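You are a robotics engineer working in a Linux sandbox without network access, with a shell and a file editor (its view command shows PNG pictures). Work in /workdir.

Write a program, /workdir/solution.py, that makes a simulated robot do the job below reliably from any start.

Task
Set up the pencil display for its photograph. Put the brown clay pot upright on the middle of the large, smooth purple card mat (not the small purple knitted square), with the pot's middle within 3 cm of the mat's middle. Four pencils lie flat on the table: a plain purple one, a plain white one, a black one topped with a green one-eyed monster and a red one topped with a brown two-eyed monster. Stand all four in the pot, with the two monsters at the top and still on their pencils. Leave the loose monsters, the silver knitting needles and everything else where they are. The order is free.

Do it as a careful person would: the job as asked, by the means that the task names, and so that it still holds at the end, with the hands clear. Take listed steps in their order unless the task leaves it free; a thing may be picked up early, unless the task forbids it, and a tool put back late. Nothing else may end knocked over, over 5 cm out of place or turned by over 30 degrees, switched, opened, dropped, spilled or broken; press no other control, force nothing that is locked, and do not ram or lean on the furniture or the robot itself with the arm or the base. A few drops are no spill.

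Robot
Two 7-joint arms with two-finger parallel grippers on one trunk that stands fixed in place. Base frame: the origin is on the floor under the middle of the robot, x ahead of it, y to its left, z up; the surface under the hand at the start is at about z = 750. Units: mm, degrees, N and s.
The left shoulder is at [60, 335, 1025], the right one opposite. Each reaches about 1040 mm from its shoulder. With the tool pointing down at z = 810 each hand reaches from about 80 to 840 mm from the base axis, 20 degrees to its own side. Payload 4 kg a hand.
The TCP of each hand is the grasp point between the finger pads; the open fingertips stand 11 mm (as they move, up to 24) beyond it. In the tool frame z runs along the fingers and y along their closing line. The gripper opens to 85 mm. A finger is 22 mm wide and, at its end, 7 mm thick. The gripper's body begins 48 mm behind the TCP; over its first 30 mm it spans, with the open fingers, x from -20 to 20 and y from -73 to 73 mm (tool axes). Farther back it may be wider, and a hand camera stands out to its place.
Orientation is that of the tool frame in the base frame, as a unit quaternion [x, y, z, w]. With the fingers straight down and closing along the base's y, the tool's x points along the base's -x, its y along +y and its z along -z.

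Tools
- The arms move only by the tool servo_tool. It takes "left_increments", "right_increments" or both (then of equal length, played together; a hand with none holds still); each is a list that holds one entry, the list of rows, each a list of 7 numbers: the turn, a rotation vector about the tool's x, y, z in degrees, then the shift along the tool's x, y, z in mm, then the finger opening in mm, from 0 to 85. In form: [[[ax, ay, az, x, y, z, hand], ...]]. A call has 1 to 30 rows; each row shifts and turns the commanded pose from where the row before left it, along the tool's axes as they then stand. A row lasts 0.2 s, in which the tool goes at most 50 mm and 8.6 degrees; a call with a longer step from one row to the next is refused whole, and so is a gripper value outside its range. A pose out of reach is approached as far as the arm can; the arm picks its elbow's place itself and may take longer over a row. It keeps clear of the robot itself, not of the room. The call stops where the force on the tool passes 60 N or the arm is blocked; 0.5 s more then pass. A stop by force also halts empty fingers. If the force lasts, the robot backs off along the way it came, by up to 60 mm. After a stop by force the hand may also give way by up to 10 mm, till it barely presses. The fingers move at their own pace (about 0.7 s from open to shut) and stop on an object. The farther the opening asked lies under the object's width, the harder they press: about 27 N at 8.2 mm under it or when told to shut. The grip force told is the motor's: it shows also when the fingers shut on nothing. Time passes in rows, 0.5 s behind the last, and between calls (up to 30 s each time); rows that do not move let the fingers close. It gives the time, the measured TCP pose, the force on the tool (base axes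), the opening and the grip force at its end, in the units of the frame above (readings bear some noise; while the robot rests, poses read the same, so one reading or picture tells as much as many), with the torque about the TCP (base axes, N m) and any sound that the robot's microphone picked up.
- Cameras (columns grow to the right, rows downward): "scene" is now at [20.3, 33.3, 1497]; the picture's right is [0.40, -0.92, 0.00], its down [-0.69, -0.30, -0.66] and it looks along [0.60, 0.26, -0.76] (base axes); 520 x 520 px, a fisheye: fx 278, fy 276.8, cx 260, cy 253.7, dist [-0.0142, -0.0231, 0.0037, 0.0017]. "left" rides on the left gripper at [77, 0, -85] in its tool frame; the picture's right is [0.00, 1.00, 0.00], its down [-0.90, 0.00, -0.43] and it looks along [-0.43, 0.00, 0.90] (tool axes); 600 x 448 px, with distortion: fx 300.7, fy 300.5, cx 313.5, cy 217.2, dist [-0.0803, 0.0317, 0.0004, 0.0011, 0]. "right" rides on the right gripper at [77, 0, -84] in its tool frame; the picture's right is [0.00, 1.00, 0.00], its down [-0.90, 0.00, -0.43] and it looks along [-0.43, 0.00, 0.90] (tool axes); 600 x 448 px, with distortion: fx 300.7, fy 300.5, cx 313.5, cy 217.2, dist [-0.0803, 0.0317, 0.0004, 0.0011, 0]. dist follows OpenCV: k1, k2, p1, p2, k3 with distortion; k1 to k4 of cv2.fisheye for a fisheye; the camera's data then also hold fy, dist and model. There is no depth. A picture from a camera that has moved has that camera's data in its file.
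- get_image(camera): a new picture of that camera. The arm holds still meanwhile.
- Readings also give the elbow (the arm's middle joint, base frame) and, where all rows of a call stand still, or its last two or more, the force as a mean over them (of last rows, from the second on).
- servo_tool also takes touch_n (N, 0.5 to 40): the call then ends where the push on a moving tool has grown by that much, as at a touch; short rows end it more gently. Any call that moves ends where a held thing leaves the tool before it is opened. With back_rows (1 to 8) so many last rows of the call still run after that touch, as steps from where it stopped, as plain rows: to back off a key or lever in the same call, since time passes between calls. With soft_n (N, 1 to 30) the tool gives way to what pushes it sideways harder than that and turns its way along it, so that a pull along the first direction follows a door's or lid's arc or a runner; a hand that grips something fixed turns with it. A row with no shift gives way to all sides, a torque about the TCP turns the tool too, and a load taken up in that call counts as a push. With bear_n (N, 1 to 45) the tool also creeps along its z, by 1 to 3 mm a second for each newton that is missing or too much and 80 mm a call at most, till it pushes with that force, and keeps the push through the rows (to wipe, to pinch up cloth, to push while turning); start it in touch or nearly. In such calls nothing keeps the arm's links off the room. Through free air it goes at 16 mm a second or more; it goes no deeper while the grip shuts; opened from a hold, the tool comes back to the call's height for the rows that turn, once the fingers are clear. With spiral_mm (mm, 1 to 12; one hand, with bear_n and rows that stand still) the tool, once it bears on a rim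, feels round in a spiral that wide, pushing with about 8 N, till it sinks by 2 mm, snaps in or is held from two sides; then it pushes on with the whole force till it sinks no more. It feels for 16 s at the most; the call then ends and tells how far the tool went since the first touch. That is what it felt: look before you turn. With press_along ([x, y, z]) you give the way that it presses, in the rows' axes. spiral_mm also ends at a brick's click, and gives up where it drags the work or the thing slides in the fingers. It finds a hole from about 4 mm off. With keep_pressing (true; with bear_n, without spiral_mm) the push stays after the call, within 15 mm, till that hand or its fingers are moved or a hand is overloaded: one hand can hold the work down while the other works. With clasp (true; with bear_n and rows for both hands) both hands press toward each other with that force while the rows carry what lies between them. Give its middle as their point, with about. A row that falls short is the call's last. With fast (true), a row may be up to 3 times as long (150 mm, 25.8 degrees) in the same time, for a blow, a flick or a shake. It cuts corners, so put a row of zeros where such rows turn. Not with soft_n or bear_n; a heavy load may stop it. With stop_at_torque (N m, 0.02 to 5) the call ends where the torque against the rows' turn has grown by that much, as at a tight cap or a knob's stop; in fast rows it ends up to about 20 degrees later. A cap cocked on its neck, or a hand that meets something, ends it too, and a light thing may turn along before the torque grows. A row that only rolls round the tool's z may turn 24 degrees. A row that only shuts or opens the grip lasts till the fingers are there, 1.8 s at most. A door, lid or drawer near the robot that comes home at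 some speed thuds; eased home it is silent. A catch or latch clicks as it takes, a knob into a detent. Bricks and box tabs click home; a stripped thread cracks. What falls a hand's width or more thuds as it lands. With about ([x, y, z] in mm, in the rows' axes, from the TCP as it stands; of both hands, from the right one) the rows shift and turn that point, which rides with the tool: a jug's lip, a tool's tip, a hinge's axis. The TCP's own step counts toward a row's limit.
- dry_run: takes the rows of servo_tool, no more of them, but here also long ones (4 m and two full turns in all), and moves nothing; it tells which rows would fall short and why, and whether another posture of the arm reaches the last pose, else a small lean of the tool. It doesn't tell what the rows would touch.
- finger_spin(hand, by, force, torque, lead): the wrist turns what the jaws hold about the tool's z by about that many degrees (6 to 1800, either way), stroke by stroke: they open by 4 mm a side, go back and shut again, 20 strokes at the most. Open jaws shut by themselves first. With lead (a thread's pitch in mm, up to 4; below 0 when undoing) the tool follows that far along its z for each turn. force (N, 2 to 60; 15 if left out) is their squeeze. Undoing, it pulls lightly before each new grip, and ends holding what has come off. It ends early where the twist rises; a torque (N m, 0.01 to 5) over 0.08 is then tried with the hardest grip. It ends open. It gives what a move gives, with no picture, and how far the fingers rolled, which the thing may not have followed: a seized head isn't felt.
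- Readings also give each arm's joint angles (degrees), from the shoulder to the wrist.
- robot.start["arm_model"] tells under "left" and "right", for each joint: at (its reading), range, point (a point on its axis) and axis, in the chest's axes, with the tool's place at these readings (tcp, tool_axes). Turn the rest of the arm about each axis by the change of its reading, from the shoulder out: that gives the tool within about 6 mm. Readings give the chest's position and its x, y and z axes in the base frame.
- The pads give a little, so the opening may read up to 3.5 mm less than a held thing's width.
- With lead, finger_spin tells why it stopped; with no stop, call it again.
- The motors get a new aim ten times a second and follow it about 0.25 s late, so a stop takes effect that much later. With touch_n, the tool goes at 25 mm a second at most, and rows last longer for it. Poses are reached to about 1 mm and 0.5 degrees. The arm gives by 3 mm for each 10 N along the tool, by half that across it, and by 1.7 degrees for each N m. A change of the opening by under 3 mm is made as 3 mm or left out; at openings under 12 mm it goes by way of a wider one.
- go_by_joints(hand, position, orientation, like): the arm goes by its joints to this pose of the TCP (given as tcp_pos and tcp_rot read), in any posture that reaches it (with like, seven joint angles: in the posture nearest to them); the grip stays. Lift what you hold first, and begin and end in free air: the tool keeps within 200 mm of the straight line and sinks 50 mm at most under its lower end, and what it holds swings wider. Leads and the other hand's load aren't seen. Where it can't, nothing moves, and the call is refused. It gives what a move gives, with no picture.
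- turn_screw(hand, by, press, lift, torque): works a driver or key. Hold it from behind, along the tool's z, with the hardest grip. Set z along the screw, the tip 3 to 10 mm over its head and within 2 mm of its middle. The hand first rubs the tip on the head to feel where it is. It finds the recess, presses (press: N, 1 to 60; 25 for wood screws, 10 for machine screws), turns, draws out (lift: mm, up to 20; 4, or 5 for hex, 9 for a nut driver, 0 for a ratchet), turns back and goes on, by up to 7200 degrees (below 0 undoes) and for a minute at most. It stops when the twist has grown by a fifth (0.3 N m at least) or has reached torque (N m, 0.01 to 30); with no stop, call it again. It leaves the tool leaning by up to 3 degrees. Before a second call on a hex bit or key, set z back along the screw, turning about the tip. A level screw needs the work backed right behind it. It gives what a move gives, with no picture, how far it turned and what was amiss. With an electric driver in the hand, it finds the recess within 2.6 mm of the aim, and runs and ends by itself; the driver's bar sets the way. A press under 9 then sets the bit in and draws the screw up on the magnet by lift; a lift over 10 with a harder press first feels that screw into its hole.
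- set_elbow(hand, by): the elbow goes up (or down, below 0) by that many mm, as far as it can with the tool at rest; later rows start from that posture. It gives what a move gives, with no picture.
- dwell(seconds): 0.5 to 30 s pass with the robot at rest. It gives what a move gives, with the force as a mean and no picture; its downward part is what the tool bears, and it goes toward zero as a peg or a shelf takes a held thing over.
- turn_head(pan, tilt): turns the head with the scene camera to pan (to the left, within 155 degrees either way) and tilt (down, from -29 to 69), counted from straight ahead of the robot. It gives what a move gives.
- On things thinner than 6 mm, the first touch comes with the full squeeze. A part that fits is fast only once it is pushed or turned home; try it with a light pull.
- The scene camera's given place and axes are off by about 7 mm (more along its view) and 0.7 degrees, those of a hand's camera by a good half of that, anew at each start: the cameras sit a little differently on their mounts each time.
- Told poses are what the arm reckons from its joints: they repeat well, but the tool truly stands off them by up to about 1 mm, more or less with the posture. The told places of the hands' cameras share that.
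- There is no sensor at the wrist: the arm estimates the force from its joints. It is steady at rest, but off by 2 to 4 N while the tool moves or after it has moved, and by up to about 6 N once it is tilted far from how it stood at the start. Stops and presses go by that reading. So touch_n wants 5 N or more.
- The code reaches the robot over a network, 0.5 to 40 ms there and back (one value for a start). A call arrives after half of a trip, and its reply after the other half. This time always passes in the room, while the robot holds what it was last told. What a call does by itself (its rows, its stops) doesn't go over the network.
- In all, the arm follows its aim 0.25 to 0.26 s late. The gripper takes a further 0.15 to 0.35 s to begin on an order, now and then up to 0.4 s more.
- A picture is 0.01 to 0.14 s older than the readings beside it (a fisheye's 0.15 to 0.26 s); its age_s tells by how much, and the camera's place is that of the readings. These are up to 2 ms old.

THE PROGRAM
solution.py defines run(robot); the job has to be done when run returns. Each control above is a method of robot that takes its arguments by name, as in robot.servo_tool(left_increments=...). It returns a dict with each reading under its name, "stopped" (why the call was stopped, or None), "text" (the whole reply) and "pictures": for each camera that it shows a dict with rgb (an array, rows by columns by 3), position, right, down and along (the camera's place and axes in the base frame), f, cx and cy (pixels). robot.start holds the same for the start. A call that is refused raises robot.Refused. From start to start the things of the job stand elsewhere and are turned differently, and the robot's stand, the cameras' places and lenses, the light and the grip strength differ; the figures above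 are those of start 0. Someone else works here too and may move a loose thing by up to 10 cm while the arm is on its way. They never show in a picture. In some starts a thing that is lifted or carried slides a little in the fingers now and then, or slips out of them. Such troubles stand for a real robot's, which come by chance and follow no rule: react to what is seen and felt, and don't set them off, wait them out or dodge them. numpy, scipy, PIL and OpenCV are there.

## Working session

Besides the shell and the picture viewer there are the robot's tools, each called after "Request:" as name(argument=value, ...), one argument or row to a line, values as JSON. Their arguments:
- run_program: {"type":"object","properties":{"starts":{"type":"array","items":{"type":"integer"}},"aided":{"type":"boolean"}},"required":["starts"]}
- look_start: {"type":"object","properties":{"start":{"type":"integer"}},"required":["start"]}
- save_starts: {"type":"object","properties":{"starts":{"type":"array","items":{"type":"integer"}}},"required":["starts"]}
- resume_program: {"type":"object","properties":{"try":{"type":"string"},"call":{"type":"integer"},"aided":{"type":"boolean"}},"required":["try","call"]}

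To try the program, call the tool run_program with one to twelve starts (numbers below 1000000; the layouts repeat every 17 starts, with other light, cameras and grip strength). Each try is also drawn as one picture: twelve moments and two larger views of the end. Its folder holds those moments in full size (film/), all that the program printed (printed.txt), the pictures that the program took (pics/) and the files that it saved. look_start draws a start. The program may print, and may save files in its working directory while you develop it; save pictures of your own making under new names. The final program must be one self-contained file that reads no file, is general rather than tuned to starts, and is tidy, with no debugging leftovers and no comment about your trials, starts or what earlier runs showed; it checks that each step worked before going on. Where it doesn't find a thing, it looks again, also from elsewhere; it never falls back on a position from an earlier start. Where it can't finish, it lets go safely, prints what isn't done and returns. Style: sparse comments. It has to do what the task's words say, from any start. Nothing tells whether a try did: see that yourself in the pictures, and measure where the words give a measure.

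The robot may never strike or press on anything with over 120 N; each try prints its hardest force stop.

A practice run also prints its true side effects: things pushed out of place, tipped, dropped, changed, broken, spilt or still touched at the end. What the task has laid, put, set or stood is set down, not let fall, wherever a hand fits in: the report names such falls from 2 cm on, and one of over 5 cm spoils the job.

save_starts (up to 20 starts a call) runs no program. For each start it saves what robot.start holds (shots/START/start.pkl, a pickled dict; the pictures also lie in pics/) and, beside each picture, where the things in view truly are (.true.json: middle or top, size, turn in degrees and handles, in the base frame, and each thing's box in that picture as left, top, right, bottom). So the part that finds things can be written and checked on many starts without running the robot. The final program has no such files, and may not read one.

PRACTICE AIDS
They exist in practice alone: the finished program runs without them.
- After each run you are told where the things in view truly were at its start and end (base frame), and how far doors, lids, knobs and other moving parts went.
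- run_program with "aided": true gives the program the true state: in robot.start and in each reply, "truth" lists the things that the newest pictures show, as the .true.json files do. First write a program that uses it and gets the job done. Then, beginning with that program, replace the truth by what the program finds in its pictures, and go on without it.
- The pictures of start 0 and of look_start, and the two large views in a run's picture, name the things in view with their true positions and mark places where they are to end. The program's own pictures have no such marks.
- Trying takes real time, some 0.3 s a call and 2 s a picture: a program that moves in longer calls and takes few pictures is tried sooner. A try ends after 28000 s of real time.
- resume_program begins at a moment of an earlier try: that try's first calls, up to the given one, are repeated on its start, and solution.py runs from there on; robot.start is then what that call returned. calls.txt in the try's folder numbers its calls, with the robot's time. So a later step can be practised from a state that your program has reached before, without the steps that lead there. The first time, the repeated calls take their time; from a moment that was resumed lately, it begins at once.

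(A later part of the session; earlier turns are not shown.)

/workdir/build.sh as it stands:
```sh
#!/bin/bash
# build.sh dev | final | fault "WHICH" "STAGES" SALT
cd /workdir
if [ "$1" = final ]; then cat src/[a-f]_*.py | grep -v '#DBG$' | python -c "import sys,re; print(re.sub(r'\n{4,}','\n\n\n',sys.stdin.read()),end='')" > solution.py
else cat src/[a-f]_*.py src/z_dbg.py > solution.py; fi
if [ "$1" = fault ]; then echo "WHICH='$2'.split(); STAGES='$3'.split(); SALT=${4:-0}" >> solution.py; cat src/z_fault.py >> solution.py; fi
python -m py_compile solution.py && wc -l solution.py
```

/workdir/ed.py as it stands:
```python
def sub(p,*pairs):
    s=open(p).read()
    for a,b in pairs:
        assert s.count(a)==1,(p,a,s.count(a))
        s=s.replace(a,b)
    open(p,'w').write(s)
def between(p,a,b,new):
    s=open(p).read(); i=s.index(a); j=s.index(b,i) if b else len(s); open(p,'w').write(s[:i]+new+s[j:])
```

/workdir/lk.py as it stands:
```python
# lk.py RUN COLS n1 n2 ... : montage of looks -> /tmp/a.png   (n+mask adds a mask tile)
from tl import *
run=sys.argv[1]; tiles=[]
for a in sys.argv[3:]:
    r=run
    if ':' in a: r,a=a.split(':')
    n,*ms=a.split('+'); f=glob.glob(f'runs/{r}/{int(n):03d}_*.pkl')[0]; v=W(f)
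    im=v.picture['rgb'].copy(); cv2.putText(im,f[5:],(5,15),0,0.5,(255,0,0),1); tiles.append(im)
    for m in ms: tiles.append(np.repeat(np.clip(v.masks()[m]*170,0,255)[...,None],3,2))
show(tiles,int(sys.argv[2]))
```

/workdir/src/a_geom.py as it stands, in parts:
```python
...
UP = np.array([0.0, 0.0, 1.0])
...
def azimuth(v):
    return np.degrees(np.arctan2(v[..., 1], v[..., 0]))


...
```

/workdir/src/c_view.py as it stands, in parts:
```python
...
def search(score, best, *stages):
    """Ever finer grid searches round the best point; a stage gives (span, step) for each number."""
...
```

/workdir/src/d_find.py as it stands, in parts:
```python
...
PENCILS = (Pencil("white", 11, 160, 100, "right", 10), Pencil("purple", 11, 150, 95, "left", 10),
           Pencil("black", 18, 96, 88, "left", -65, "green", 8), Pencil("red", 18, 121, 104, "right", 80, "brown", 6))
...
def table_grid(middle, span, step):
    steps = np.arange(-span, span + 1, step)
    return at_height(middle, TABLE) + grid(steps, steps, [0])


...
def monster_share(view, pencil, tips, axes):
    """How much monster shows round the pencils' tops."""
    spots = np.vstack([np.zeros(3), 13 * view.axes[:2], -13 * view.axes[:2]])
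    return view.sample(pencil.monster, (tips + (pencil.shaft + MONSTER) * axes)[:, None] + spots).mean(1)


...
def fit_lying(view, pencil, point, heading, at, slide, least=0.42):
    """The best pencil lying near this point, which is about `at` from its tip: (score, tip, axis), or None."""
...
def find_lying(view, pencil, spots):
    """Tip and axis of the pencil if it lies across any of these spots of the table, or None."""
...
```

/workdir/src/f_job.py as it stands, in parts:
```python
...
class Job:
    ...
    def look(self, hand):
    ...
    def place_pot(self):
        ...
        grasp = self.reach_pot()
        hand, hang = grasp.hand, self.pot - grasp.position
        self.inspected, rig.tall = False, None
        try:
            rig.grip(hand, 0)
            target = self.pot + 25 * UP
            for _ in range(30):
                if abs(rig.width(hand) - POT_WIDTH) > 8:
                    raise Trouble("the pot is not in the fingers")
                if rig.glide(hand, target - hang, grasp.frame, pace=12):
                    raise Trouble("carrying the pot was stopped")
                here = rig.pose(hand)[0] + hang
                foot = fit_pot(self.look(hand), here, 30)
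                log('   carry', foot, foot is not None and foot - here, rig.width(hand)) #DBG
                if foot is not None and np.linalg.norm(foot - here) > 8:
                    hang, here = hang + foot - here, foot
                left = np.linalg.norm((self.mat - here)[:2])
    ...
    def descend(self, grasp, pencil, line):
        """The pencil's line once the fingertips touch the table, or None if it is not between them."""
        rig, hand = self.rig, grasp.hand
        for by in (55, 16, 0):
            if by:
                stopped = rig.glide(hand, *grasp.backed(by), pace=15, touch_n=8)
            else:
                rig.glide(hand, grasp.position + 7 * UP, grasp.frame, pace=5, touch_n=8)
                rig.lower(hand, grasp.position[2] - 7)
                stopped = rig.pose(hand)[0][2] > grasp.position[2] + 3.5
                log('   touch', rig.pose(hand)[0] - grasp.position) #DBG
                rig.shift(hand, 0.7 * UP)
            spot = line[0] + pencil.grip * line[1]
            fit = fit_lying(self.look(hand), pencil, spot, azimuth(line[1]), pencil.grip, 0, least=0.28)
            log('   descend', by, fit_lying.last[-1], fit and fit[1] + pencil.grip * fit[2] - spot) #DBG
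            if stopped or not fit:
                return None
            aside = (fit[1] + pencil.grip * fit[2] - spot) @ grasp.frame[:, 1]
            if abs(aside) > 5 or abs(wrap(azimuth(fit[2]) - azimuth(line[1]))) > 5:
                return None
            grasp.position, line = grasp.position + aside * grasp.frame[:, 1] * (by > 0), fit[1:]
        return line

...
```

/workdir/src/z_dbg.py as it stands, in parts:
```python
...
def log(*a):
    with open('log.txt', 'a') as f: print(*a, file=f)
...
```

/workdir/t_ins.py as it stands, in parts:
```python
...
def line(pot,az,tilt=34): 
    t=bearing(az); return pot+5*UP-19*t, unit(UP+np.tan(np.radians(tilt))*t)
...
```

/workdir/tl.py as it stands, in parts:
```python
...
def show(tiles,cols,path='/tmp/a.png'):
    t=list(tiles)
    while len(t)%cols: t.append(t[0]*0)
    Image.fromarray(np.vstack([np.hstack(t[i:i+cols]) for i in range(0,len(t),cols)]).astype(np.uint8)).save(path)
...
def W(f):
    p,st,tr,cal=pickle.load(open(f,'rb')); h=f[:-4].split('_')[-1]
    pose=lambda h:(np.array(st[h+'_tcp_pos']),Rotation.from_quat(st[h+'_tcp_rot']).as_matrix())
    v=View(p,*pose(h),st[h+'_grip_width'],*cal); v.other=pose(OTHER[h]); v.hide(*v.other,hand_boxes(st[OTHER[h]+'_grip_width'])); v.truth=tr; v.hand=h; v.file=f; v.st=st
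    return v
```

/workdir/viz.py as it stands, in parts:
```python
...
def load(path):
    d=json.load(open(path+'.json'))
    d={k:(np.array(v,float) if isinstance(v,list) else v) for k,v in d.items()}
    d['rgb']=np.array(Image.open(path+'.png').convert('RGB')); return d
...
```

Request:
run_program(
  starts=[1,3,4,5,7,12],
  aided=true,
)

```text
start 1: the program ran to its end; ended at 411 s after 226 calls; force stops 0; side effects: none; picture: runs/024_start1/film.png
truly, at the start (base frame, mm): clay pot middle [627.0, 57.0, 783.0], turned -46.0 degrees; display mat middle [836.0, 50.0, 751.0], turned -90.0 degrees; blunt pencil middle [520.0, 165.0, 754.0], turned -90.0 degrees; clay pot top [627.0, 57.0, 755.0], turned -46.0 degrees; blunt pencil middle [440.0, -90.0, 754.0], turned -90.0 degrees; pencil middle [413.0, 86.0, 761.0], turned -14.0 degrees; pencil middle [309.0, 25.0, 759.0], turned -92.0 degrees; three-eyed monster topper middle [538.0, -161.0, 771.0], turned -76.0 degrees; one-eyed monster topper middle [403.0, 24.0, 765.0], turned -14.0 degrees; row counter button middle [560.0, 285.0, 774.0], slid to -0.0 (shut 0.0, open 4.0); knitting mill crank middle [590.0, 481.0, 918.0], turned to 0.0 degrees (shut 0.0, open 360.0); row counter middle [570.0, 285.0, 761.0], turned -90.0 degrees; yarn oddment middle [520.0, 350.0, 766.0], turned -90.0 degrees; eyeless monster topper middle [535.0, -259.0, 766.0], turned -98.0 degrees; shaggy monster topper middle [638.0, -185.0, 773.0], turned -110.0 degrees; yarn oddment middle [580.0, 362.0, 766.0], turned -40.0 degrees
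truly, at the end (base frame, mm): clay pot middle [838.0, 50.0, 784.0], turned -46.0 degrees; display mat middle [836.0, 50.0, 751.0], turned -90.0 degrees; blunt pencil middle [858.0, 62.0, 820.0], turned 149.0 degrees; clay pot top [838.0, 50.0, 756.0], turned -46.0 degrees; blunt pencil middle [864.0, 50.0, 825.0], turned 177.0 degrees; pencil middle [899.0, 36.0, 762.0], turned 166.0 degrees; pencil middle [840.0, 75.0, 823.0], turned 127.0 degrees; knitting mill crank middle [590.0, 481.0, 918.0], turned to 0.0 degrees (shut 0.0, open 360.0); yarn oddment middle [520.0, 350.0, 766.0], turned -90.0 degrees; eyeless monster topper middle [535.0, -259.0, 766.0], turned -98.0 degrees; knitted square middle [526.0, -384.0, 753.0], its own corners [[487.0, -331.0, 754.0], [494.0, -432.0, 753.0], [563.0, -437.0, 753.0], [556.0, -337.0, 753.0]], 100% lying open; needle ring middle [590.0, 595.0, 901.0], turned to 0.0 degrees (shut 0.0, open 360.0); yarn oddment middle [580.0, 362.0, 766.0], turned -40.0 degrees; row counter middle [570.0, 285.0, 761.0], turned -90.0 degrees; knitted eye middle [510.0, -485.0, 764.0], turned -90.0 degrees; knitted eye middle [550.0, -485.0, 764.0], turned 60.0 degrees
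truly, parts that move: row counter button slides from 0 (shut) to 4 (open) mm: -0 at the start, -0 to -0 on the way, -0 at the end; knitting mill crank turns from 0 (shut) to 360 (open) degrees: 0 at the start, 0 to 0 on the way, 0 at the end; needle ring turns from 0 (shut) to 360 (open) degrees: 0 at the start, 0 to 0 on the way, 0 at the end; counter reset button slides from 0 (shut) to 4 (open) mm: -0 at the start, -0 to -0 on the way, -0 at the end
Looking again: the black pencil left the fingers
Looking again: the black pencil cannot be grasped where it lies
Looking again: the black pencil cannot be grasped where it lies
Looking again: the black pencil cannot be grasped where it lies
Looking again: the black pencil cannot be grasped where it lies
Looking again: the black pencil cannot be grasped where it lies
Looking again: injected drop
Not done: the black pencil is not in the pot

start 3: the program ran to its end; ended at 728 s after 467 calls; force stops 0; side effects: pencil black was dropped, not set down; picture: runs/024_start3/film.png
truly, at the start (base frame, mm): clay pot middle [692.0, -107.0, 783.0], turned 175.0 degrees; display mat middle [886.0, -50.0, 751.0], turned -90.0 degrees; blunt pencil middle [570.0, 65.0, 754.0], turned -90.0 degrees; clay pot top [692.0, -107.0, 755.0], turned 175.0 degrees; blunt pencil middle [490.0, -190.0, 754.0], turned -90.0 degrees; pencil middle [463.0, -14.0, 761.0], turned -14.0 degrees; pencil middle [359.0, -75.0, 759.0], turned -92.0 degrees; row counter button middle [610.0, 185.0, 774.0], slid to -0.0 (shut 0.0, open 4.0); three-eyed monster topper middle [588.0, -261.0, 771.0], turned -76.0 degrees; row counter middle [620.0, 185.0, 761.0], turned -90.0 degrees; yarn oddment middle [570.0,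 250.0, 766.0], turned -90.0 degrees; one-eyed monster topper middle [453.0, -76.0, 765.0], turned -14.0 degrees; eyeless monster topper middle [585.0, -359.0, 766.0], turned -98.0 degrees; yarn strand middle [684.0, 95.0, 751.0]; yarn oddment middle [630.0, 262.0, 766.0], turned -40.0 degrees; knitting mill crank middle [640.0, 381.0, 918.0], turned to 0.0 degrees (shut 0.0, open 360.0)
truly, at the end (base frame, mm): clay pot middle [888.0, -50.0, 784.0], turned 175.0 degrees; display mat middle [886.0, -50.0, 751.0], turned -90.0 degrees; blunt pencil middle [908.0, -40.0, 820.0], turned 156.0 degrees; clay pot top [888.0, -50.0, 756.0], turned 175.0 degrees; blunt pencil middle [911.0, -60.0, 828.0], turned 176.0 degrees; pencil middle [755.0, 24.0, 762.0], turned -62.0 degrees; pencil middle [885.0, -25.0, 824.0], turned -150.0 degrees; knitting mill crank middle [640.0, 381.0, 918.0], turned to 0.0 degrees (shut 0.0, open 360.0); needle ring middle [640.0, 495.0, 901.0], turned to 0.0 degrees (shut 0.0, open 360.0); eyeless monster topper middle [585.0, -359.0, 766.0], turned -98.0 degrees; yarn oddment middle [570.0, 250.0, 766.0], turned -90.0 degrees; three-eyed monster topper middle [588.0, -261.0, 771.0], turned -76.0 degrees; yarn oddment middle [630.0, 262.0, 766.0], turned -40.0 degrees; knitted square middle [576.0, -484.0, 753.0], its own corners [[537.0, -431.0, 754.0], [544.0, -532.0, 753.0], [613.0, -537.0, 753.0], [606.0, -437.0, 753.0]], 100% lying open; eyeless monster topper middle [679.0, -356.0, 766.0], turned -80.0 degrees; row counter middle [620.0, 185.0, 761.0], turned -90.0 degrees
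truly, parts that move: row counter button slides from 0 (shut) to 4 (open) mm: -0 at the start, -0 to -0 on the way, -0 at the end; knitting mill crank turns from 0 (shut) to 360 (open) degrees: 0 at the start, 0 to 0 on the way, 0 at the end; needle ring turns from 0 (shut) to 360 (open) degrees: 0 at the start, 0 to 0 on the way, 0 at the end; counter reset button slides from 0 (shut) to 4 (open) mm: -0 at the start, -0 to -0 on the way, -0 at the end
Looking again: injected drop
Looking again: the black pencil is no longer where it was
Looking again: the black pencil is no longer where it was
Looking again: the black pencil is no longer where it was
Looking again: the black pencil is no longer where it was
Looking again: the black pencil is no longer where it was
Looking again: the red pencil left the fingers
Not done: the black pencil is not in the pot

start 4: the program ran to its end; ended at 581 s after 311 calls; force stops 0; side effects: none; picture: runs/024_start4/film.png
truly, at the start (base frame, mm): clay pot middle [702.0, -98.0, 783.0], turned -158.0 degrees; display mat middle [886.0, 0.0, 751.0], turned -90.0 degrees; blunt pencil middle [570.0, 115.0, 754.0], turned -90.0 degrees; clay pot top [702.0, -98.0, 755.0], turned -158.0 degrees; blunt pencil middle [490.0, -140.0, 754.0], turned -90.0 degrees; pencil middle [463.0, 36.0, 761.0], turned -14.0 degrees; pencil middle [359.0, -25.0, 759.0], turned -92.0 degrees; row counter button middle [610.0, 235.0, 774.0], slid to -0.0 (shut 0.0, open 4.0); yarn oddment middle [570.0, 300.0, 766.0], turned -90.0 degrees; row counter middle [620.0, 235.0, 761.0], turned -90.0 degrees; knitting mill crank middle [640.0, 431.0, 918.0], turned to 0.0 degrees (shut 0.0, open 360.0); yarn oddment middle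 [630.0, 312.0, 766.0], turned -40.0 degrees; three-eyed monster topper middle [588.0, -211.0, 771.0], turned -76.0 degrees; eyeless monster topper middle [585.0, -309.0, 766.0], turned -98.0 degrees; yarn oddment middle [690.0, 300.0, 766.0], turned 10.0 degrees; yarn strand middle [684.0, 145.0, 751.0]
truly, at the end (base frame, mm): clay pot middle [907.0, 3.0, 784.0], turned -157.0 degrees; display mat middle [886.0, 0.0, 751.0], turned -90.0 degrees; blunt pencil middle [921.0, 22.0, 826.0], turned 160.0 degrees; clay pot top [907.0, 3.0, 756.0], turned -157.0 degrees; pencil middle [914.0, -14.0, 812.0], turned -136.0 degrees; pencil middle [908.0, 27.0, 822.0], turned 147.0 degrees; needle ring middle [640.0, 545.0, 901.0], turned to 0.0 degrees (shut 0.0, open 360.0); yarn oddment middle [570.0, 300.0, 766.0], turned -90.0 degrees; eyeless monster topper middle [585.0, -309.0, 766.0], turned -98.0 degrees; knitted square middle [576.0, -434.0, 753.0], its own corners [[537.0, -381.0, 754.0], [544.0, -482.0, 753.0], [613.0, -487.0, 753.0], [606.0, -387.0, 753.0]], 100% lying open; yarn oddment middle [630.0, 312.0, 766.0], turned -40.0 degrees; three-eyed monster topper middle [588.0, -211.0, 771.0], turned -76.0 degrees; row counter middle [620.0, 235.0, 761.0], turned -90.0 degrees; knitted eye middle [560.0, -535.0, 764.0], turned -90.0 degrees; eyeless monster topper middle [679.0, -306.0, 766.0], turned -80.0 degrees; knitted eye middle [600.0, -535.0, 764.0], turned 60.0 degrees
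truly, parts that move: row counter button slides from 0 (shut) to 4 (open) mm: -0 at the start, -0 to -0 on the way, -0 at the end; knitting mill crank turns from 0 (shut) to 360 (open) degrees: 0 at the start, 0 to 0 on the way, 0 at the end; needle ring turns from 0 (shut) to 360 (open) degrees: 0 at the start, 0 to 0 on the way, 0 at the end; counter reset button slides from 0 (shut) to 4 (open) mm: -0 at the start, -0 to -0 on the way, -0 at the end
Looking again: the black pencil left the fingers
Looking again: the black pencil sits badly in the fingers
Looking again: the red pencil left the fingers
Looking again: the red pencil sits badly in the fingers
The display is set up.

start 5: the program ran to its end; ended at 417 s after 239 calls; force stops 0; side effects: none; picture: runs/024_start5/film.png
truly, at the start (base frame, mm): clay pot middle [547.0, -150.0, 783.0], turned -78.0 degrees; display mat middle [836.0, -50.0, 751.0], turned -90.0 degrees; blunt pencil middle [520.0, 65.0, 754.0], turned -90.0 degrees; clay pot top [547.0, -150.0, 755.0], turned -78.0 degrees; blunt pencil middle [440.0, -190.0, 754.0], turned -90.0 degrees; pencil middle [413.0, -14.0, 761.0], turned -14.0 degrees; pencil middle [309.0, -75.0, 759.0], turned -92.0 degrees; three-eyed monster topper middle [538.0, -261.0, 771.0], turned -76.0 degrees; eyeless monster topper middle [535.0, -359.0, 766.0], turned -98.0 degrees; shaggy monster topper middle [638.0, -285.0, 773.0], turned -110.0 degrees; eyeless monster topper middle [629.0, -356.0, 766.0], turned -80.0 degrees; row counter button middle [560.0, 185.0, 774.0], slid to -0.0 (shut 0.0, open 4.0); one-eyed monster topper middle [403.0, -76.0, 765.0], turned -14.0 degrees; knitting mill crank middle [590.0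, 381.0, 918.0], turned to 0.0 degrees (shut 0.0, open 360.0); yarn oddment middle [520.0, 250.0, 766.0], turned -90.0 degrees; row counter middle [570.0, 185.0, 761.0], turned -90.0 degrees
truly, at the end (base frame, mm): clay pot middle [839.0, -53.0, 784.0], turned -78.0 degrees; display mat middle [836.0, -50.0, 751.0], turned -90.0 degrees; blunt pencil middle [859.0, -42.0, 821.0], turned 151.0 degrees; clay pot top [838.0, -53.0, 756.0], turned -78.0 degrees; blunt pencil middle [864.0, -49.0, 824.0], turned -85.0 degrees; pencil middle [860.0, -102.0, 806.0], turned -159.0 degrees; pencil middle [835.0, -29.0, 823.0], turned 161.0 degrees; knitting mill crank middle [590.0, 381.0, 918.0], turned to 0.0 degrees (shut 0.0, open 360.0); needle ring middle [590.0, 495.0, 901.0], turned to 0.0 degrees (shut 0.0, open 360.0); eyeless monster topper middle [535.0, -359.0, 766.0], turned -98.0 degrees; yarn oddment middle [520.0, 250.0, 766.0], turned -90.0 degrees; three-eyed monster topper middle [538.0, -261.0, 771.0], turned -76.0 degrees; yarn oddment middle [580.0, 262.0, 766.0], turned -40.0 degrees; knitted square middle [526.0, -484.0, 753.0], its own corners [[487.0, -431.0, 754.0], [494.0, -532.0, 753.0], [563.0, -537.0, 753.0], [556.0, -437.0, 753.0]], 100% lying open; eyeless monster topper middle [629.0, -356.0, 766.0], turned -80.0 degrees; shaggy monster topper middle [638.0, -285.0, 773.0], turned -110.0 degrees
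truly, parts that move: row counter button slides from 0 (shut) to 4 (open) mm: -0 at the start, -0 to -0 on the way, -0 at the end; knitting mill crank turns from 0 (shut) to 360 (open) degrees: 0 at the start, 0 to 0 on the way, 0 at the end; needle ring turns from 0 (shut) to 360 (open) degrees: 0 at the start, 0 to 0 on the way, 0 at the end; counter reset button slides from 0 (shut) to 4 (open) mm: -0 at the start, -0 to -0 on the way, -0 at the end
Looking again: the black pencil left the fingers
Looking again: the black pencil cannot be grasped where it lies
Looking again: the black pencil cannot be grasped where it lies
Looking again: the black pencil cannot be grasped where it lies
Looking again: the black pencil cannot be grasped where it lies
Looking again: the black pencil cannot be grasped where it lies
Looking again: injected drop
Not done: the black pencil is not in the pot

start 7: the program ran to its end; ended at 394 s after 225 calls; force stops 0; side effects: none; picture: runs/024_start7/film.png
truly, at the start (base frame, mm): clay pot middle [587.0, -112.0, 783.0], turned -22.0 degrees; display mat middle [836.0, 0.0, 751.0], turned -90.0 degrees; blunt pencil middle [520.0, 115.0, 754.0], turned -90.0 degrees; clay pot top [587.0, -112.0, 755.0], turned -22.0 degrees; blunt pencil middle [440.0, -140.0, 754.0], turned -90.0 degrees; pencil middle [413.0, 36.0, 761.0], turned -14.0 degrees; pencil middle [309.0, -25.0, 759.0], turned -92.0 degrees; row counter button middle [560.0, 235.0, 774.0], slid to -0.0 (shut 0.0, open 4.0); row counter middle [570.0, 235.0, 761.0], turned -90.0 degrees; three-eyed monster topper middle [538.0, -211.0, 771.0], turned -76.0 degrees; eyeless monster topper middle [535.0, -309.0, 766.0], turned -98.0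 degrees; yarn strand middle [634.0, 145.0, 751.0]; yarn oddment middle [520.0, 300.0, 766.0], turned -90.0 degrees; yarn oddment middle [580.0, 312.0, 766.0], turned -40.0 degrees; shaggy monster topper middle [638.0, -235.0, 773.0], turned -110.0 degrees; eyeless monster topper middle [629.0, -306.0, 766.0], turned -80.0 degrees
truly, at the end (base frame, mm): clay pot middle [840.0, 3.0, 784.0], turned -21.0 degrees; display mat middle [836.0, 0.0, 751.0], turned -90.0 degrees; blunt pencil middle [848.0, 25.0, 821.0], turned 130.0 degrees; clay pot top [840.0, 3.0, 756.0], turned -21.0 degrees; blunt pencil middle [862.0, 13.0, 824.0], turned 168.0 degrees; pencil middle [840.0, -15.0, 812.0], turned -26.0 degrees; pencil middle [831.0, 26.0, 823.0], turned 114.0 degrees; knitting mill crank middle [590.0, 431.0, 918.0], turned to 0.0 degrees (shut 0.0, open 360.0); needle ring middle [590.0, 545.0, 901.0], turned to 0.0 degrees (shut 0.0, open 360.0); yarn oddment middle [520.0, 300.0, 766.0], turned -90.0 degrees; eyeless monster topper middle [535.0, -309.0, 766.0], turned -98.0 degrees; yarn oddment middle [580.0, 312.0, 766.0], turned -40.0 degrees; knitted square middle [526.0, -434.0, 753.0], its own corners [[487.0, -381.0, 754.0], [494.0, -482.0, 753.0], [563.0, -487.0, 753.0], [556.0, -387.0, 753.0]], 100% lying open; three-eyed monster topper middle [538.0, -211.0, 771.0], turned -76.0 degrees; row counter middle [570.0, 235.0, 761.0], turned -90.0 degrees; eyeless monster topper middle [629.0, -306.0, 766.0], turned -80.0 degrees
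truly, parts that move: row counter button slides from 0 (shut) to 4 (open) mm: -0 at the start, -0 to -0 on the way, -0 at the end; knitting mill crank turns from 0 (shut) to 360 (open) degrees: 0 at the start, 0 to 0 on the way, 0 at the end; needle ring turns from 0 (shut) to 360 (open) degrees: 0 at the start, 0 to 0 on the way, 0 at the end; counter reset button slides from 0 (shut) to 4 (open) mm: -0 at the start, -0 to -0 on the way, -0 at the end
Looking again: injected drop
Looking again: injected drop
The display is set up.

start 12: the program ran to its end; ended at 394 s after 223 calls; force stops 0; side effects: none; picture: runs/024_start12/film.png
truly, at the start (base frame, mm): clay pot middle [613.0, 7.0, 783.0], turned 139.0 degrees; display mat middle [836.0, 0.0, 751.0], turned -90.0 degrees; blunt pencil middle [520.0, 115.0, 754.0], turned -90.0 degrees; clay pot top [613.0, 7.0, 755.0], turned 139.0 degrees; blunt pencil middle [440.0, -140.0, 754.0], turned -90.0 degrees; pencil middle [413.0, 36.0, 761.0], turned -14.0 degrees; pencil middle [309.0, -25.0, 759.0], turned -92.0 degrees; knitting mill crank middle [590.0, 431.0, 918.0], turned to 0.0 degrees (shut 0.0, open 360.0); three-eyed monster topper middle [538.0, -211.0, 771.0], turned -76.0 degrees; eyeless monster topper middle [535.0, -309.0, 766.0], turned -98.0 degrees; row counter button middle [560.0, 235.0, 774.0], slid to -0.0 (shut 0.0, open 4.0); yarn oddment middle [520.0, 300.0, 766.0], turned -90.0 degrees; row counter middle [570.0, 235.0, 761.0], turned -90.0 degrees; yarn oddment middle [580.0, 312.0, 766.0], turned -40.0 degrees; shaggy monster topper middle [638.0, -235.0, 773.0], turned -110.0 degrees; eyeless monster topper middle [629.0, -306.0, 766.0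], turned -80.0 degrees
truly, at the end (base frame, mm): clay pot middle [836.0, 1.0, 784.0], turned 139.0 degrees; display mat middle [836.0, 0.0, 751.0], turned -90.0 degrees; blunt pencil middle [848.0, 22.0, 823.0], turned 114.0 degrees; clay pot top [836.0, 1.0, 756.0], turned 139.0 degrees; blunt pencil middle [856.0, 17.0, 824.0], turned 164.0 degrees; pencil middle [846.0, -14.0, 813.0], turned -13.0 degrees; pencil middle [829.0, 26.0, 823.0], turned 137.0 degrees; knitting mill crank middle [590.0, 431.0, 918.0], turned to 0.0 degrees (shut 0.0, open 360.0); counter reset button middle [513.0, 524.0, 913.0], slid to -0.0 (shut 0.0, open 4.0); needle ring middle [590.0, 545.0, 901.0], turned to 0.0 degrees (shut 0.0, open 360.0); yarn oddment middle [520.0, 300.0, 766.0], turned -90.0 degrees; eyeless monster topper middle [535.0, -309.0, 766.0], turned -98.0 degrees; yarn oddment middle [580.0, 312.0, 766.0], turned -40.0 degrees; knitted square middle [526.0, -434.0, 753.0], its own corners [[487.0, -381.0, 754.0], [494.0, -482.0, 753.0], [563.0, -487.0, 753.0], [556.0, -387.0, 753.0]], 100% lying open; three-eyed monster topper middle [538.0, -211.0, 771.0], turned -76.0 degrees; row counter middle [570.0, 235.0, 761.0], turned -90.0 degrees
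truly, parts that move: knitting mill crank turns from 0 (shut) to 360 (open) degrees: 0 at the start, 0 to 0 on the way, 0 at the end; row counter button slides from 0 (shut) to 4 (open) mm: -0 at the start, -0 to -0 on the way, -0 at the end; counter reset button slides from 0 (shut) to 4 (open) mm: -0 at the start, -0 to -0 on the way, -0 at the end; needle ring turns from 0 (shut) to 360 (open) degrees: 0 at the start, 0 to 0 on the way, 0 at the end
Looking again: injected drop
Looking again: injected drop
The display is set up.
```

```bash
cd /workdir; n=$(grep -n INJECT runs/024_start3/log.txt | head -1 | cut -d: -f1); sed -n "$n,$((n+42))p" runs/024_start3/log.txt | sed 's/pot([^ ]* white([^ ]* purple([^ ]*//; s/red([^ ]*//' | cut -c1-150
```

```text
   INJECT mid [757.5  -3.1 964.3]
TROUBLE injected drop
> move_pencil black t210 cpu8 rss257
   t217 left travel [ 342.   40. 1041.] 2 [ 28.  11. -31.  98.  17.  67. -64.] dq3 far286
  look 37 overview left t217   black(755,24,762)/83 
   t220 left travel [ 562.   40. 1041.] 1 [ 18.  34. -30.  67.  25.  75. -47.] dq2 far150
  look 38 overview left t220   black(755,24,762)/83 
   plan cost 2.5 best 0.0
   t230 left travel [725.   0. 899.] 1 [ 29.  72. -34.  13.  47.  92. 109.] dq1 far59
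  look 39 reach_pencil left t230   black(755,24,762)/83 
   plan cost 2.5 best 0.0
  look 40 descend left t234   black(755,24,762)/83 
   descend 55 (0.81, 0.77, 1.0) [ 0.8 -1.3  0. ]
  look 41 descend left t236   black(755,24,762)/83 
   descend 16 (0.27, 0.24, 1.0) None
  look 42 reach_pencil left t238   black(755,24,762)/83 
   plan cost 2.8 best 0.3
  look 43 descend left t242   black(755,24,762)/83 
   descend 55 (0.78, 0.75, 1.0) [0. 0. 0.]
  look 44 descend left t244   black(755,24,762)/83 
   descend 16 (0.2, 0.15, 1.0) None
  look 45 reach_pencil left t245   black(755,24,762)/83 
   plan cost 2.9 best 0.4
  look 46 descend left t248   black(755,24,762)/83 
   descend 55 (0.81, 0.77, 1.0) [ 0.3 -0.4  0. ]
  look 47 descend left t251   black(755,24,762)/83 
   descend 16 (0.21, 0.17, 1.0) None
  look 48 reach_pencil left t252   black(755,24,762)/83 
   plan cost 2.5 best 0.0
  look 49 descend left t256   black(755,24,762)/83 
   descend 55 (0.8, 0.76, 1.0) [ 0.8 -1.3  0. ]
  look 50 descend left t258   black(755,24,762)/83 
   descend 16 (0.2, 0.17, 1.0) None
  look 51 reach_pencil left t260   black(755,24,762)/83 
   plan cost 2.5 best 0.0
  look 52 descend left t264   black(755,24,762)/83 
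   descend 55 (0.84, 0.79, 1.0) [ 1.1 -1.7  0. ]
  look 53 descend left t266   black(755,24,762)/83 
   descend 16 (0.18, 0.15, 1.0) None
  look 54 reach_pencil left t268   black(755,24,762)/83 
   plan cost 2.5 best 0.0
  look 55 descend left t271   black(755,24,762)/83 
   descend 55 (0.8, 0.76, 1.0) [ 0.6 -0.8  0. ]
```

```bash
cd /workdir && python lk.py 024_start3 4 40+black 41+black && python -c "
from PIL import Image
im=Image.open('/tmp/a.png'); im.resize((im.width*2//3,im.height*2//3)).save('/tmp/a.png')
import pickle,glob
p=pickle.load(open(glob.glob('runs/024_start3/041_*')[0],'rb'))[0]['rgb']
for r in (130,160,190,220): print(r,p[r,295:335:4].tolist())
"
```

```text
130 [[241, 247, 140], [242, 247, 142], [224, 233, 126], [248, 255, 149], [215, 224, 114], [255, 255, 149], [246, 251, 143], [248, 253, 145], [224, 231, 122], [213, 220, 110]]
160 [[206, 211, 110], [244, 251, 142], [229, 236, 130], [232, 239, 133], [224, 231, 123], [236, 244, 138], [242, 249, 144], [188, 195, 99], [170, 176, 87], [189, 199, 105]]
190 [[182, 189, 98], [199, 207, 109], [219, 226, 126], [151, 158, 71], [214, 221, 129], [169, 178, 91], [207, 218, 120], [194, 204, 107], [196, 204, 108], [186, 195, 97]]
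220 [[134, 144, 65], [194, 204, 115], [118, 126, 45], [159, 168, 85], [148, 154, 75], [167, 174, 94], [174, 183, 99], [105, 114, 42], [184, 193, 108], [219, 228, 132]]
```

View /tmp/a.png

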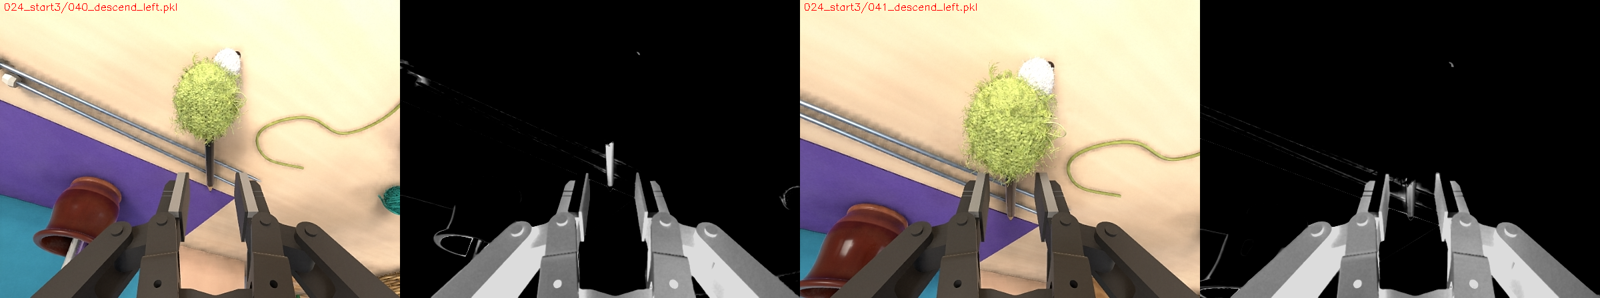

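```bash
cd /workdir && python - <<'E'
from ed import *
sub('src/f_job.py',('''            fit = fit_lying(self.look(hand), pencil, spot, azimuth(line[1]), pencil.grip, 0, least=0.28)
''','''            least = 0.12 if pencil.monster else 0.28
            fit = fit_lying(self.look(hand), pencil, spot, azimuth(line[1]), pencil.grip, 0, least)
'''))
import glob,re
n=0
for f in sorted(glob.glob('runs/*/log.txt')):
    L=open(f).read().splitlines()
    if any('INJECT' in l for l in L) or not any(l.startswith('> move_pencil') for l in L): continue
    n+=1
    for i,l in enumerate(L):
        if l.startswith('TROUBLE') and ('left the' in l or 'not in the fingers' in l):
            mv=[x for x in L[:i] if x.startswith('> move_pencil')][-1].split()[2]
            nxt=[x for x in L[i:] if x.startswith('  look') and mv+'(' in x]
            k=max(j for j in range(i) if L[j].startswith('   held'))
            print(f[5:-8],mv,l[8:50],'| seen held',sum('see_held (' in x for x in L[k:i]),'| then',re.search(mv+r'\(\S+',nxt[0]).group(0) if nxt else None, re.search(r'pot\(\S+',nxt[0]).group(0) if nxt and 'pot(' in nxt[0] else '')
print(n,'runs')
E
```

```text
009_start0 black the black pencil is not in the fingers | seen held 0 | then black(777,-45,801)/114 pot(838,1,784)/0
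009_start1 white the right arm was stopped: stopped (right  | seen held 1 | then white(575,-24,754)/90 pot(837,50,784)/0
009_start1 red the pot left the fingers | seen held 3 | then red(788,90,802)/115 pot(843,47,784)/0
011_start10 white the right arm was stopped: stopped (right  | seen held 0 | then white(567,-48,754)/90 pot(839,1,784)/0
011_start5 white the right arm was stopped: stopped (right  | seen held 0 | then white(618,-33,754)/90 pot(834,-54,784)/0
011_start6 purple the purple pencil is not in the fingers | seen held 0 | then purple(512,113,754)/90 pot(837,2,784)/0
011_start7 white the right arm was stopped: stopped (right  | seen held 0 | then white(591,-102,754)/90 pot(835,3,784)/0
012_start16 purple the purple pencil is not in the fingers | seen held 0 | then purple(521,112,754)/90 pot(837,1,784)/0
018_start34 white the right arm was stopped: stopped (right  | seen held 0 | then white(550,-50,754)/90 pot(839,1,784)/0
018_start44 white the right arm was stopped: stopped (right  | seen held 0 | then white(587,-40,754)/90 pot(837,2,784)/0
018_start45 red the red pencil is not in the fingers | seen held 0 | then red(330,22,762)/82 pot(837,50,784)/0
023_start2016 purple the purple pencil is not in the fingers | seen held 0 | then purple(514,119,754)/90 pot(835,2,784)/0
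79 runs
```

```bash
cd /workdir && ./build.sh fault "black red" "lift mid before over" 5
```

```text
1381 solution.py
```

Request:
run_program(
  starts=[3],
  aided=true,
)

```text
start 3: the program ran to its end; ended at 816 s after 578 calls; force stops 0; side effects: pencil black was dropped, not set down; pencil red was dropped, not set down; picture: runs/025_start3/film.png
truly, at the start (base frame, mm): clay pot middle [692.0, -107.0, 783.0], turned 175.0 degrees; display mat middle [886.0, -50.0, 751.0], turned -90.0 degrees; blunt pencil middle [570.0, 65.0, 754.0], turned -90.0 degrees; clay pot top [692.0, -107.0, 755.0], turned 175.0 degrees; blunt pencil middle [490.0, -190.0, 754.0], turned -90.0 degrees; pencil middle [463.0, -14.0, 761.0], turned -14.0 degrees; pencil middle [359.0, -75.0, 759.0], turned -92.0 degrees; row counter button middle [610.0, 185.0, 774.0], slid to -0.0 (shut 0.0, open 4.0); three-eyed monster topper middle [588.0, -261.0, 771.0], turned -76.0 degrees; row counter middle [620.0, 185.0, 761.0], turned -90.0 degrees; yarn oddment middle [570.0, 250.0, 766.0], turned -90.0 degrees; one-eyed monster topper middle [453.0, -76.0, 765.0], turned -14.0 degrees; eyeless monster topper middle [585.0, -359.0, 766.0], turned -98.0 degrees; yarn strand middle [684.0, 95.0, 751.0]; yarn oddment middle [630.0, 262.0, 766.0], turned -40.0 degrees; knitting mill crank middle [640.0, 381.0, 918.0], turned to 0.0 degrees (shut 0.0, open 360.0)
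truly, at the end (base frame, mm): clay pot middle [885.0, -49.0, 784.0], turned 176.0 degrees; display mat middle [886.0, -50.0, 751.0], turned -90.0 degrees; blunt pencil middle [906.0, -37.0, 820.0], turned 143.0 degrees; clay pot top [885.0, -49.0, 756.0], turned 176.0 degrees; blunt pencil middle [910.0, -44.0, 823.0], turned -140.0 degrees; pencil middle [736.0, 61.0, 762.0], turned -59.0 degrees; pencil middle [881.0, -22.0, 824.0], turned -178.0 degrees; knitting mill crank middle [640.0, 381.0, 918.0], turned to 0.0 degrees (shut 0.0, open 360.0); needle ring middle [640.0, 495.0, 901.0], turned to 0.0 degrees (shut 0.0, open 360.0); eyeless monster topper middle [585.0, -359.0, 766.0], turned -98.0 degrees; yarn oddment middle [570.0, 250.0, 766.0], turned -90.0 degrees; three-eyed monster topper middle [588.0, -261.0, 771.0], turned -76.0 degrees; yarn oddment middle [630.0, 262.0, 766.0], turned -40.0 degrees; knitted square middle [576.0, -484.0, 753.0], its own corners [[537.0, -431.0, 754.0], [544.0, -532.0, 753.0], [613.0, -537.0, 753.0], [606.0, -437.0, 753.0]], 100% lying open; eyeless monster topper middle [679.0, -356.0, 766.0], turned -80.0 degrees; row counter middle [620.0, 185.0, 761.0], turned -90.0 degrees
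truly, parts that move: row counter button slides from 0 (shut) to 4 (open) mm: -0 at the start, -0 to -0 on the way, -0 at the end; knitting mill crank turns from 0 (shut) to 360 (open) degrees: 0 at the start, 0 to 0 on the way, 0 at the end; needle ring turns from 0 (shut) to 360 (open) degrees: 0 at the start, 0 to 0 on the way, 0 at the end
Looking again: injected drop
Looking again: the black pencil is no longer where it was
Looking again: the black pencil is no longer where it was
Looking again: the black pencil is no longer where it was
Looking again: the black pencil is no longer where it was
Looking again: the black pencil is no longer where it was
Looking again: the red pencil left the fingers
Not done: the black pencil is not in the pot
```

```bash
cd /workdir && n=$(grep -n INJECT runs/025_start3/log.txt | head -1 | cut -d: -f1); sed -n "$n,$((n+30))p" runs/025_start3/log.txt | sed 's/pot([^ ]* white([^ ]* purple([^ ]*//; s/red([^ ]*//' | cut -c1-150; sed -n "$n,\$p" runs/025_start3/log.txt | grep -E "^   (descend|touch)" | cut -c1-16 | sort | uniq -c | sort -rn | head
```

```text
   INJECT mid [756.1  -3.4 963.8]
TROUBLE injected drop
> move_pencil black t210 cpu9 rss259
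   t217 left travel [ 342.   40. 1041.] 2 [ 24.  11. -35.  98.  18.  67. -64.] dq1 far284
  look 37 overview left t217   black(736,61,762)/83 
   t219 left travel [ 562.   40. 1041.] 1 [ 17.  34. -31.  67.  26.  75. -47.] dq1 far150
  look 38 overview left t219   black(736,61,762)/83 
   plan cost 2.5 best 0.0
   t229 left travel [711.  40. 899.] 1 [ 21.  64. -37.  36.  47.  83. 100.] dq1 far93
  look 39 reach_pencil left t229   black(736,61,762)/83 
   plan cost 2.5 best 0.0
  look 40 descend left t233   black(736,61,762)/83 
   descend 55 (0.83, 0.78, 1.0) [ 0. -0.  0.]
  look 41 descend left t235   black(736,61,762)/83 
   descend 16 (0.24, 0.19, 1.0) [ 0. -0.  0.]
   stopped: stopped in row 5 (left hand): the force on the tool changed by as much as was asked; the c
   touch [-0.1 -0.1  0.2]
  look 42 descend left t238   black(736,61,762)/83 
   descend 0 (0.12, -0.03, 0.64) None
  look 43 reach_pencil left t240   black(736,61,762)/83 
   plan cost 2.5 best 0.0
  look 44 descend left t243   black(736,61,762)/83 
   descend 55 (0.85, 0.8, 1.0) [ 0.3 -0.4  0. ]
  look 45 descend left t245   black(736,61,762)/83 
   descend 16 (0.17, 0.12, 1.0) None
  look 46 reach_pencil left t247   black(736,61,762)/83 
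   plan cost 2.5 best 0.0
  look 47 descend left t250   black(736,61,762)/83 
   descend 55 (0.8, 0.75, 1.0) [ 1.2 -1.6  0. ]
  look 48 descend left t252   black(736,61,762)/83 
   descend 16 (0.19, 0.14, 1.0) [-0.3  0.4  0. ]
     36    descend 16 (0
     35    descend 55 (0
     35    descend 0 (0.
      3    touch [-0.1 -
      3    touch [ 0.3 -
      2    touch [0.6 0.
      2    touch [0.4 0.
      2    touch [0.3 0.
      2    touch [-0.4 -
      2    touch [ 0.8 -
```

```bash
cd /workdir && python - <<'E'
from tl import *
t=[]
for f in [glob.glob(f'runs/025_start3/{n:03d}_*')[0] for n in (40,41,42)]+[sorted(glob.glob('runs/023_start2012/*descend*'))[8]]:
    v=W(f); im=v.picture['rgb'][150:400,220:420]
    t.append(cv2.resize(im,None,fx=2,fy=2,interpolation=cv2.INTER_CUBIC))
    print(f, v.picture['rgb'][300,300:330:3].tolist())
show(t,4)
E
grep -h -B3 "^   descend \(16\|0\)" runs/02[013]*/log.txt | grep "^   descend" | python -c "
import sys,re,numpy as np
V=[(int(l.split()[1]),*eval(re.search(r'\(.*?\)',l).group(0))) for l in sys.stdin]
V=np.array(V)
for b in(55,16,0): print(b,np.percentile(V[V[:,0]==b,2],[0,1,5,25,50]))"
```

```text
runs/025_start3/040_descend_left.pkl [[212, 179, 147], [212, 181, 147], [215, 182, 149], [211, 179, 146], [211, 178, 146], [210, 178, 146], [206, 173, 142], [203, 171, 141], [201, 169, 139], [201, 169, 138]]
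runs/025_start3/041_descend_left.pkl [[133, 122, 113], [88, 88, 92], [82, 87, 92], [77, 79, 83], [139, 123, 115], [88, 69, 56], [88, 68, 56], [96, 79, 65], [124, 104, 87], [139, 119, 97]]
runs/025_start3/042_descend_left.pkl [[126, 117, 79], [132, 134, 75], [127, 125, 71], [181, 185, 116], [138, 140, 78], [121, 125, 60], [119, 128, 55], [139, 147, 80], [133, 134, 72], [165, 167, 104]]
runs/023_start2012/037_descend_left.pkl [[111, 98, 82], [106, 93, 78], [120, 104, 88], [59, 49, 42], [32, 30, 30], [31, 30, 31], [51, 50, 46], [77, 68, 58], [99, 86, 69], [161, 142, 117]]
55 [0.61   0.7592 0.8215 0.93   0.98  ]
16 [0.     0.1173 0.6315 0.75   0.875 ]
0 [0.41   0.4342 0.52   0.72   0.875 ]
```

View /tmp/a.png

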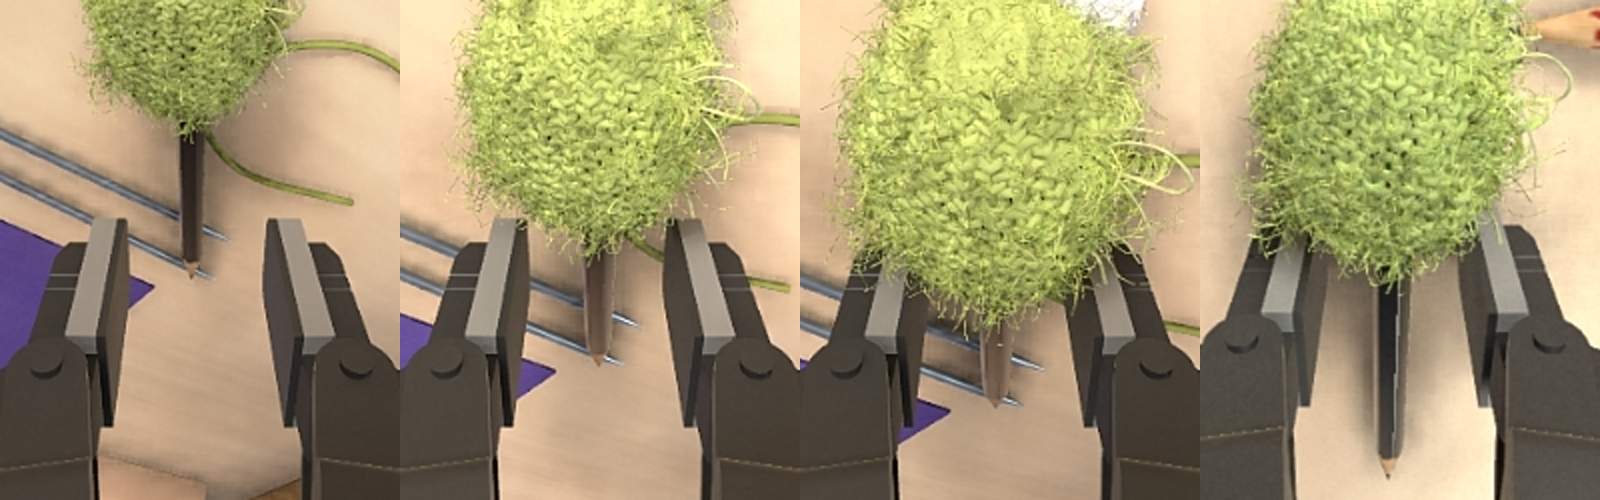

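```bash
cd /workdir && python - <<'E'
from tl import *
import re
out={'black':[],'red':[]}
for d in sorted(glob.glob('runs/02[3]_*'))+['runs/025_start3','runs/024_start3']:
    txt=open(d+'/log.txt').read(); cur=None; line=None; k=0
    for l in txt.splitlines():
        if l.startswith('> move_pencil'): cur=[p for p in PENCILS if p.colour==l.split()[2]][0]; k=0
        m=re.match(r'  look (\d+) (reach_pencil|descend)',l)
        if m and cur.monster and k<6:
            k+=1
            v=W(glob.glob(f'{d}/{int(m.group(1)):03d}_*')[0])
            if m.group(2)=='reach_pencil': line=find_lying(v,cur,table_grid(v.tcp,150,3)); continue
            if line:
                side=np.cross(line[1],UP)
                out[cur.colour].append([monster_share(v,cur,(line[0]+s*side)[None],line[1][None])[0] for s in(0,8,15,25,40)])
np.set_printoptions(precision=2)
for c,v in out.items(): print(c,len(v)); print(np.percentile(v,[0,10,50,100],axis=0))
E
```

```text
black 79
[[1.   0.8  0.64 0.2  0.  ]
 [1.   0.83 0.8  0.2  0.  ]
 [1.   1.   0.8  0.23 0.  ]
 [1.   1.   0.93 0.4  0.18]]
red 42
[[0.96 0.8  0.71 0.19 0.  ]
 [0.99 0.87 0.79 0.2  0.  ]
 [1.   1.   0.8  0.2  0.  ]
 [1.   1.   0.8  0.24 0.56]]
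```

```bash
cd /workdir && python - <<'E'
from ed import *
sub('src/f_job.py',('''            spot = line[0] + pencil.grip * line[1]
            least = 0.12 if pencil.monster else 0.28
            fit = fit_lying(self.look(hand), pencil, spot, azimuth(line[1]), pencil.grip, 0, least)
''','''            view, spot = self.look(hand), line[0] + pencil.grip * line[1]
            fit = fit_lying(view, pencil, spot, azimuth(line[1]), pencil.grip, 0, least=0.28)
            # From close by, a monster can hide most of its pencil.
            if not fit and pencil.monster and by < 20 and monster_share(view, pencil, line[0][None], line[1])[0] > 0.9:
                fit = (0, *line)
'''))
E
./build.sh fault "black red" "lift mid" 5
```

```text
1383 solution.py
```

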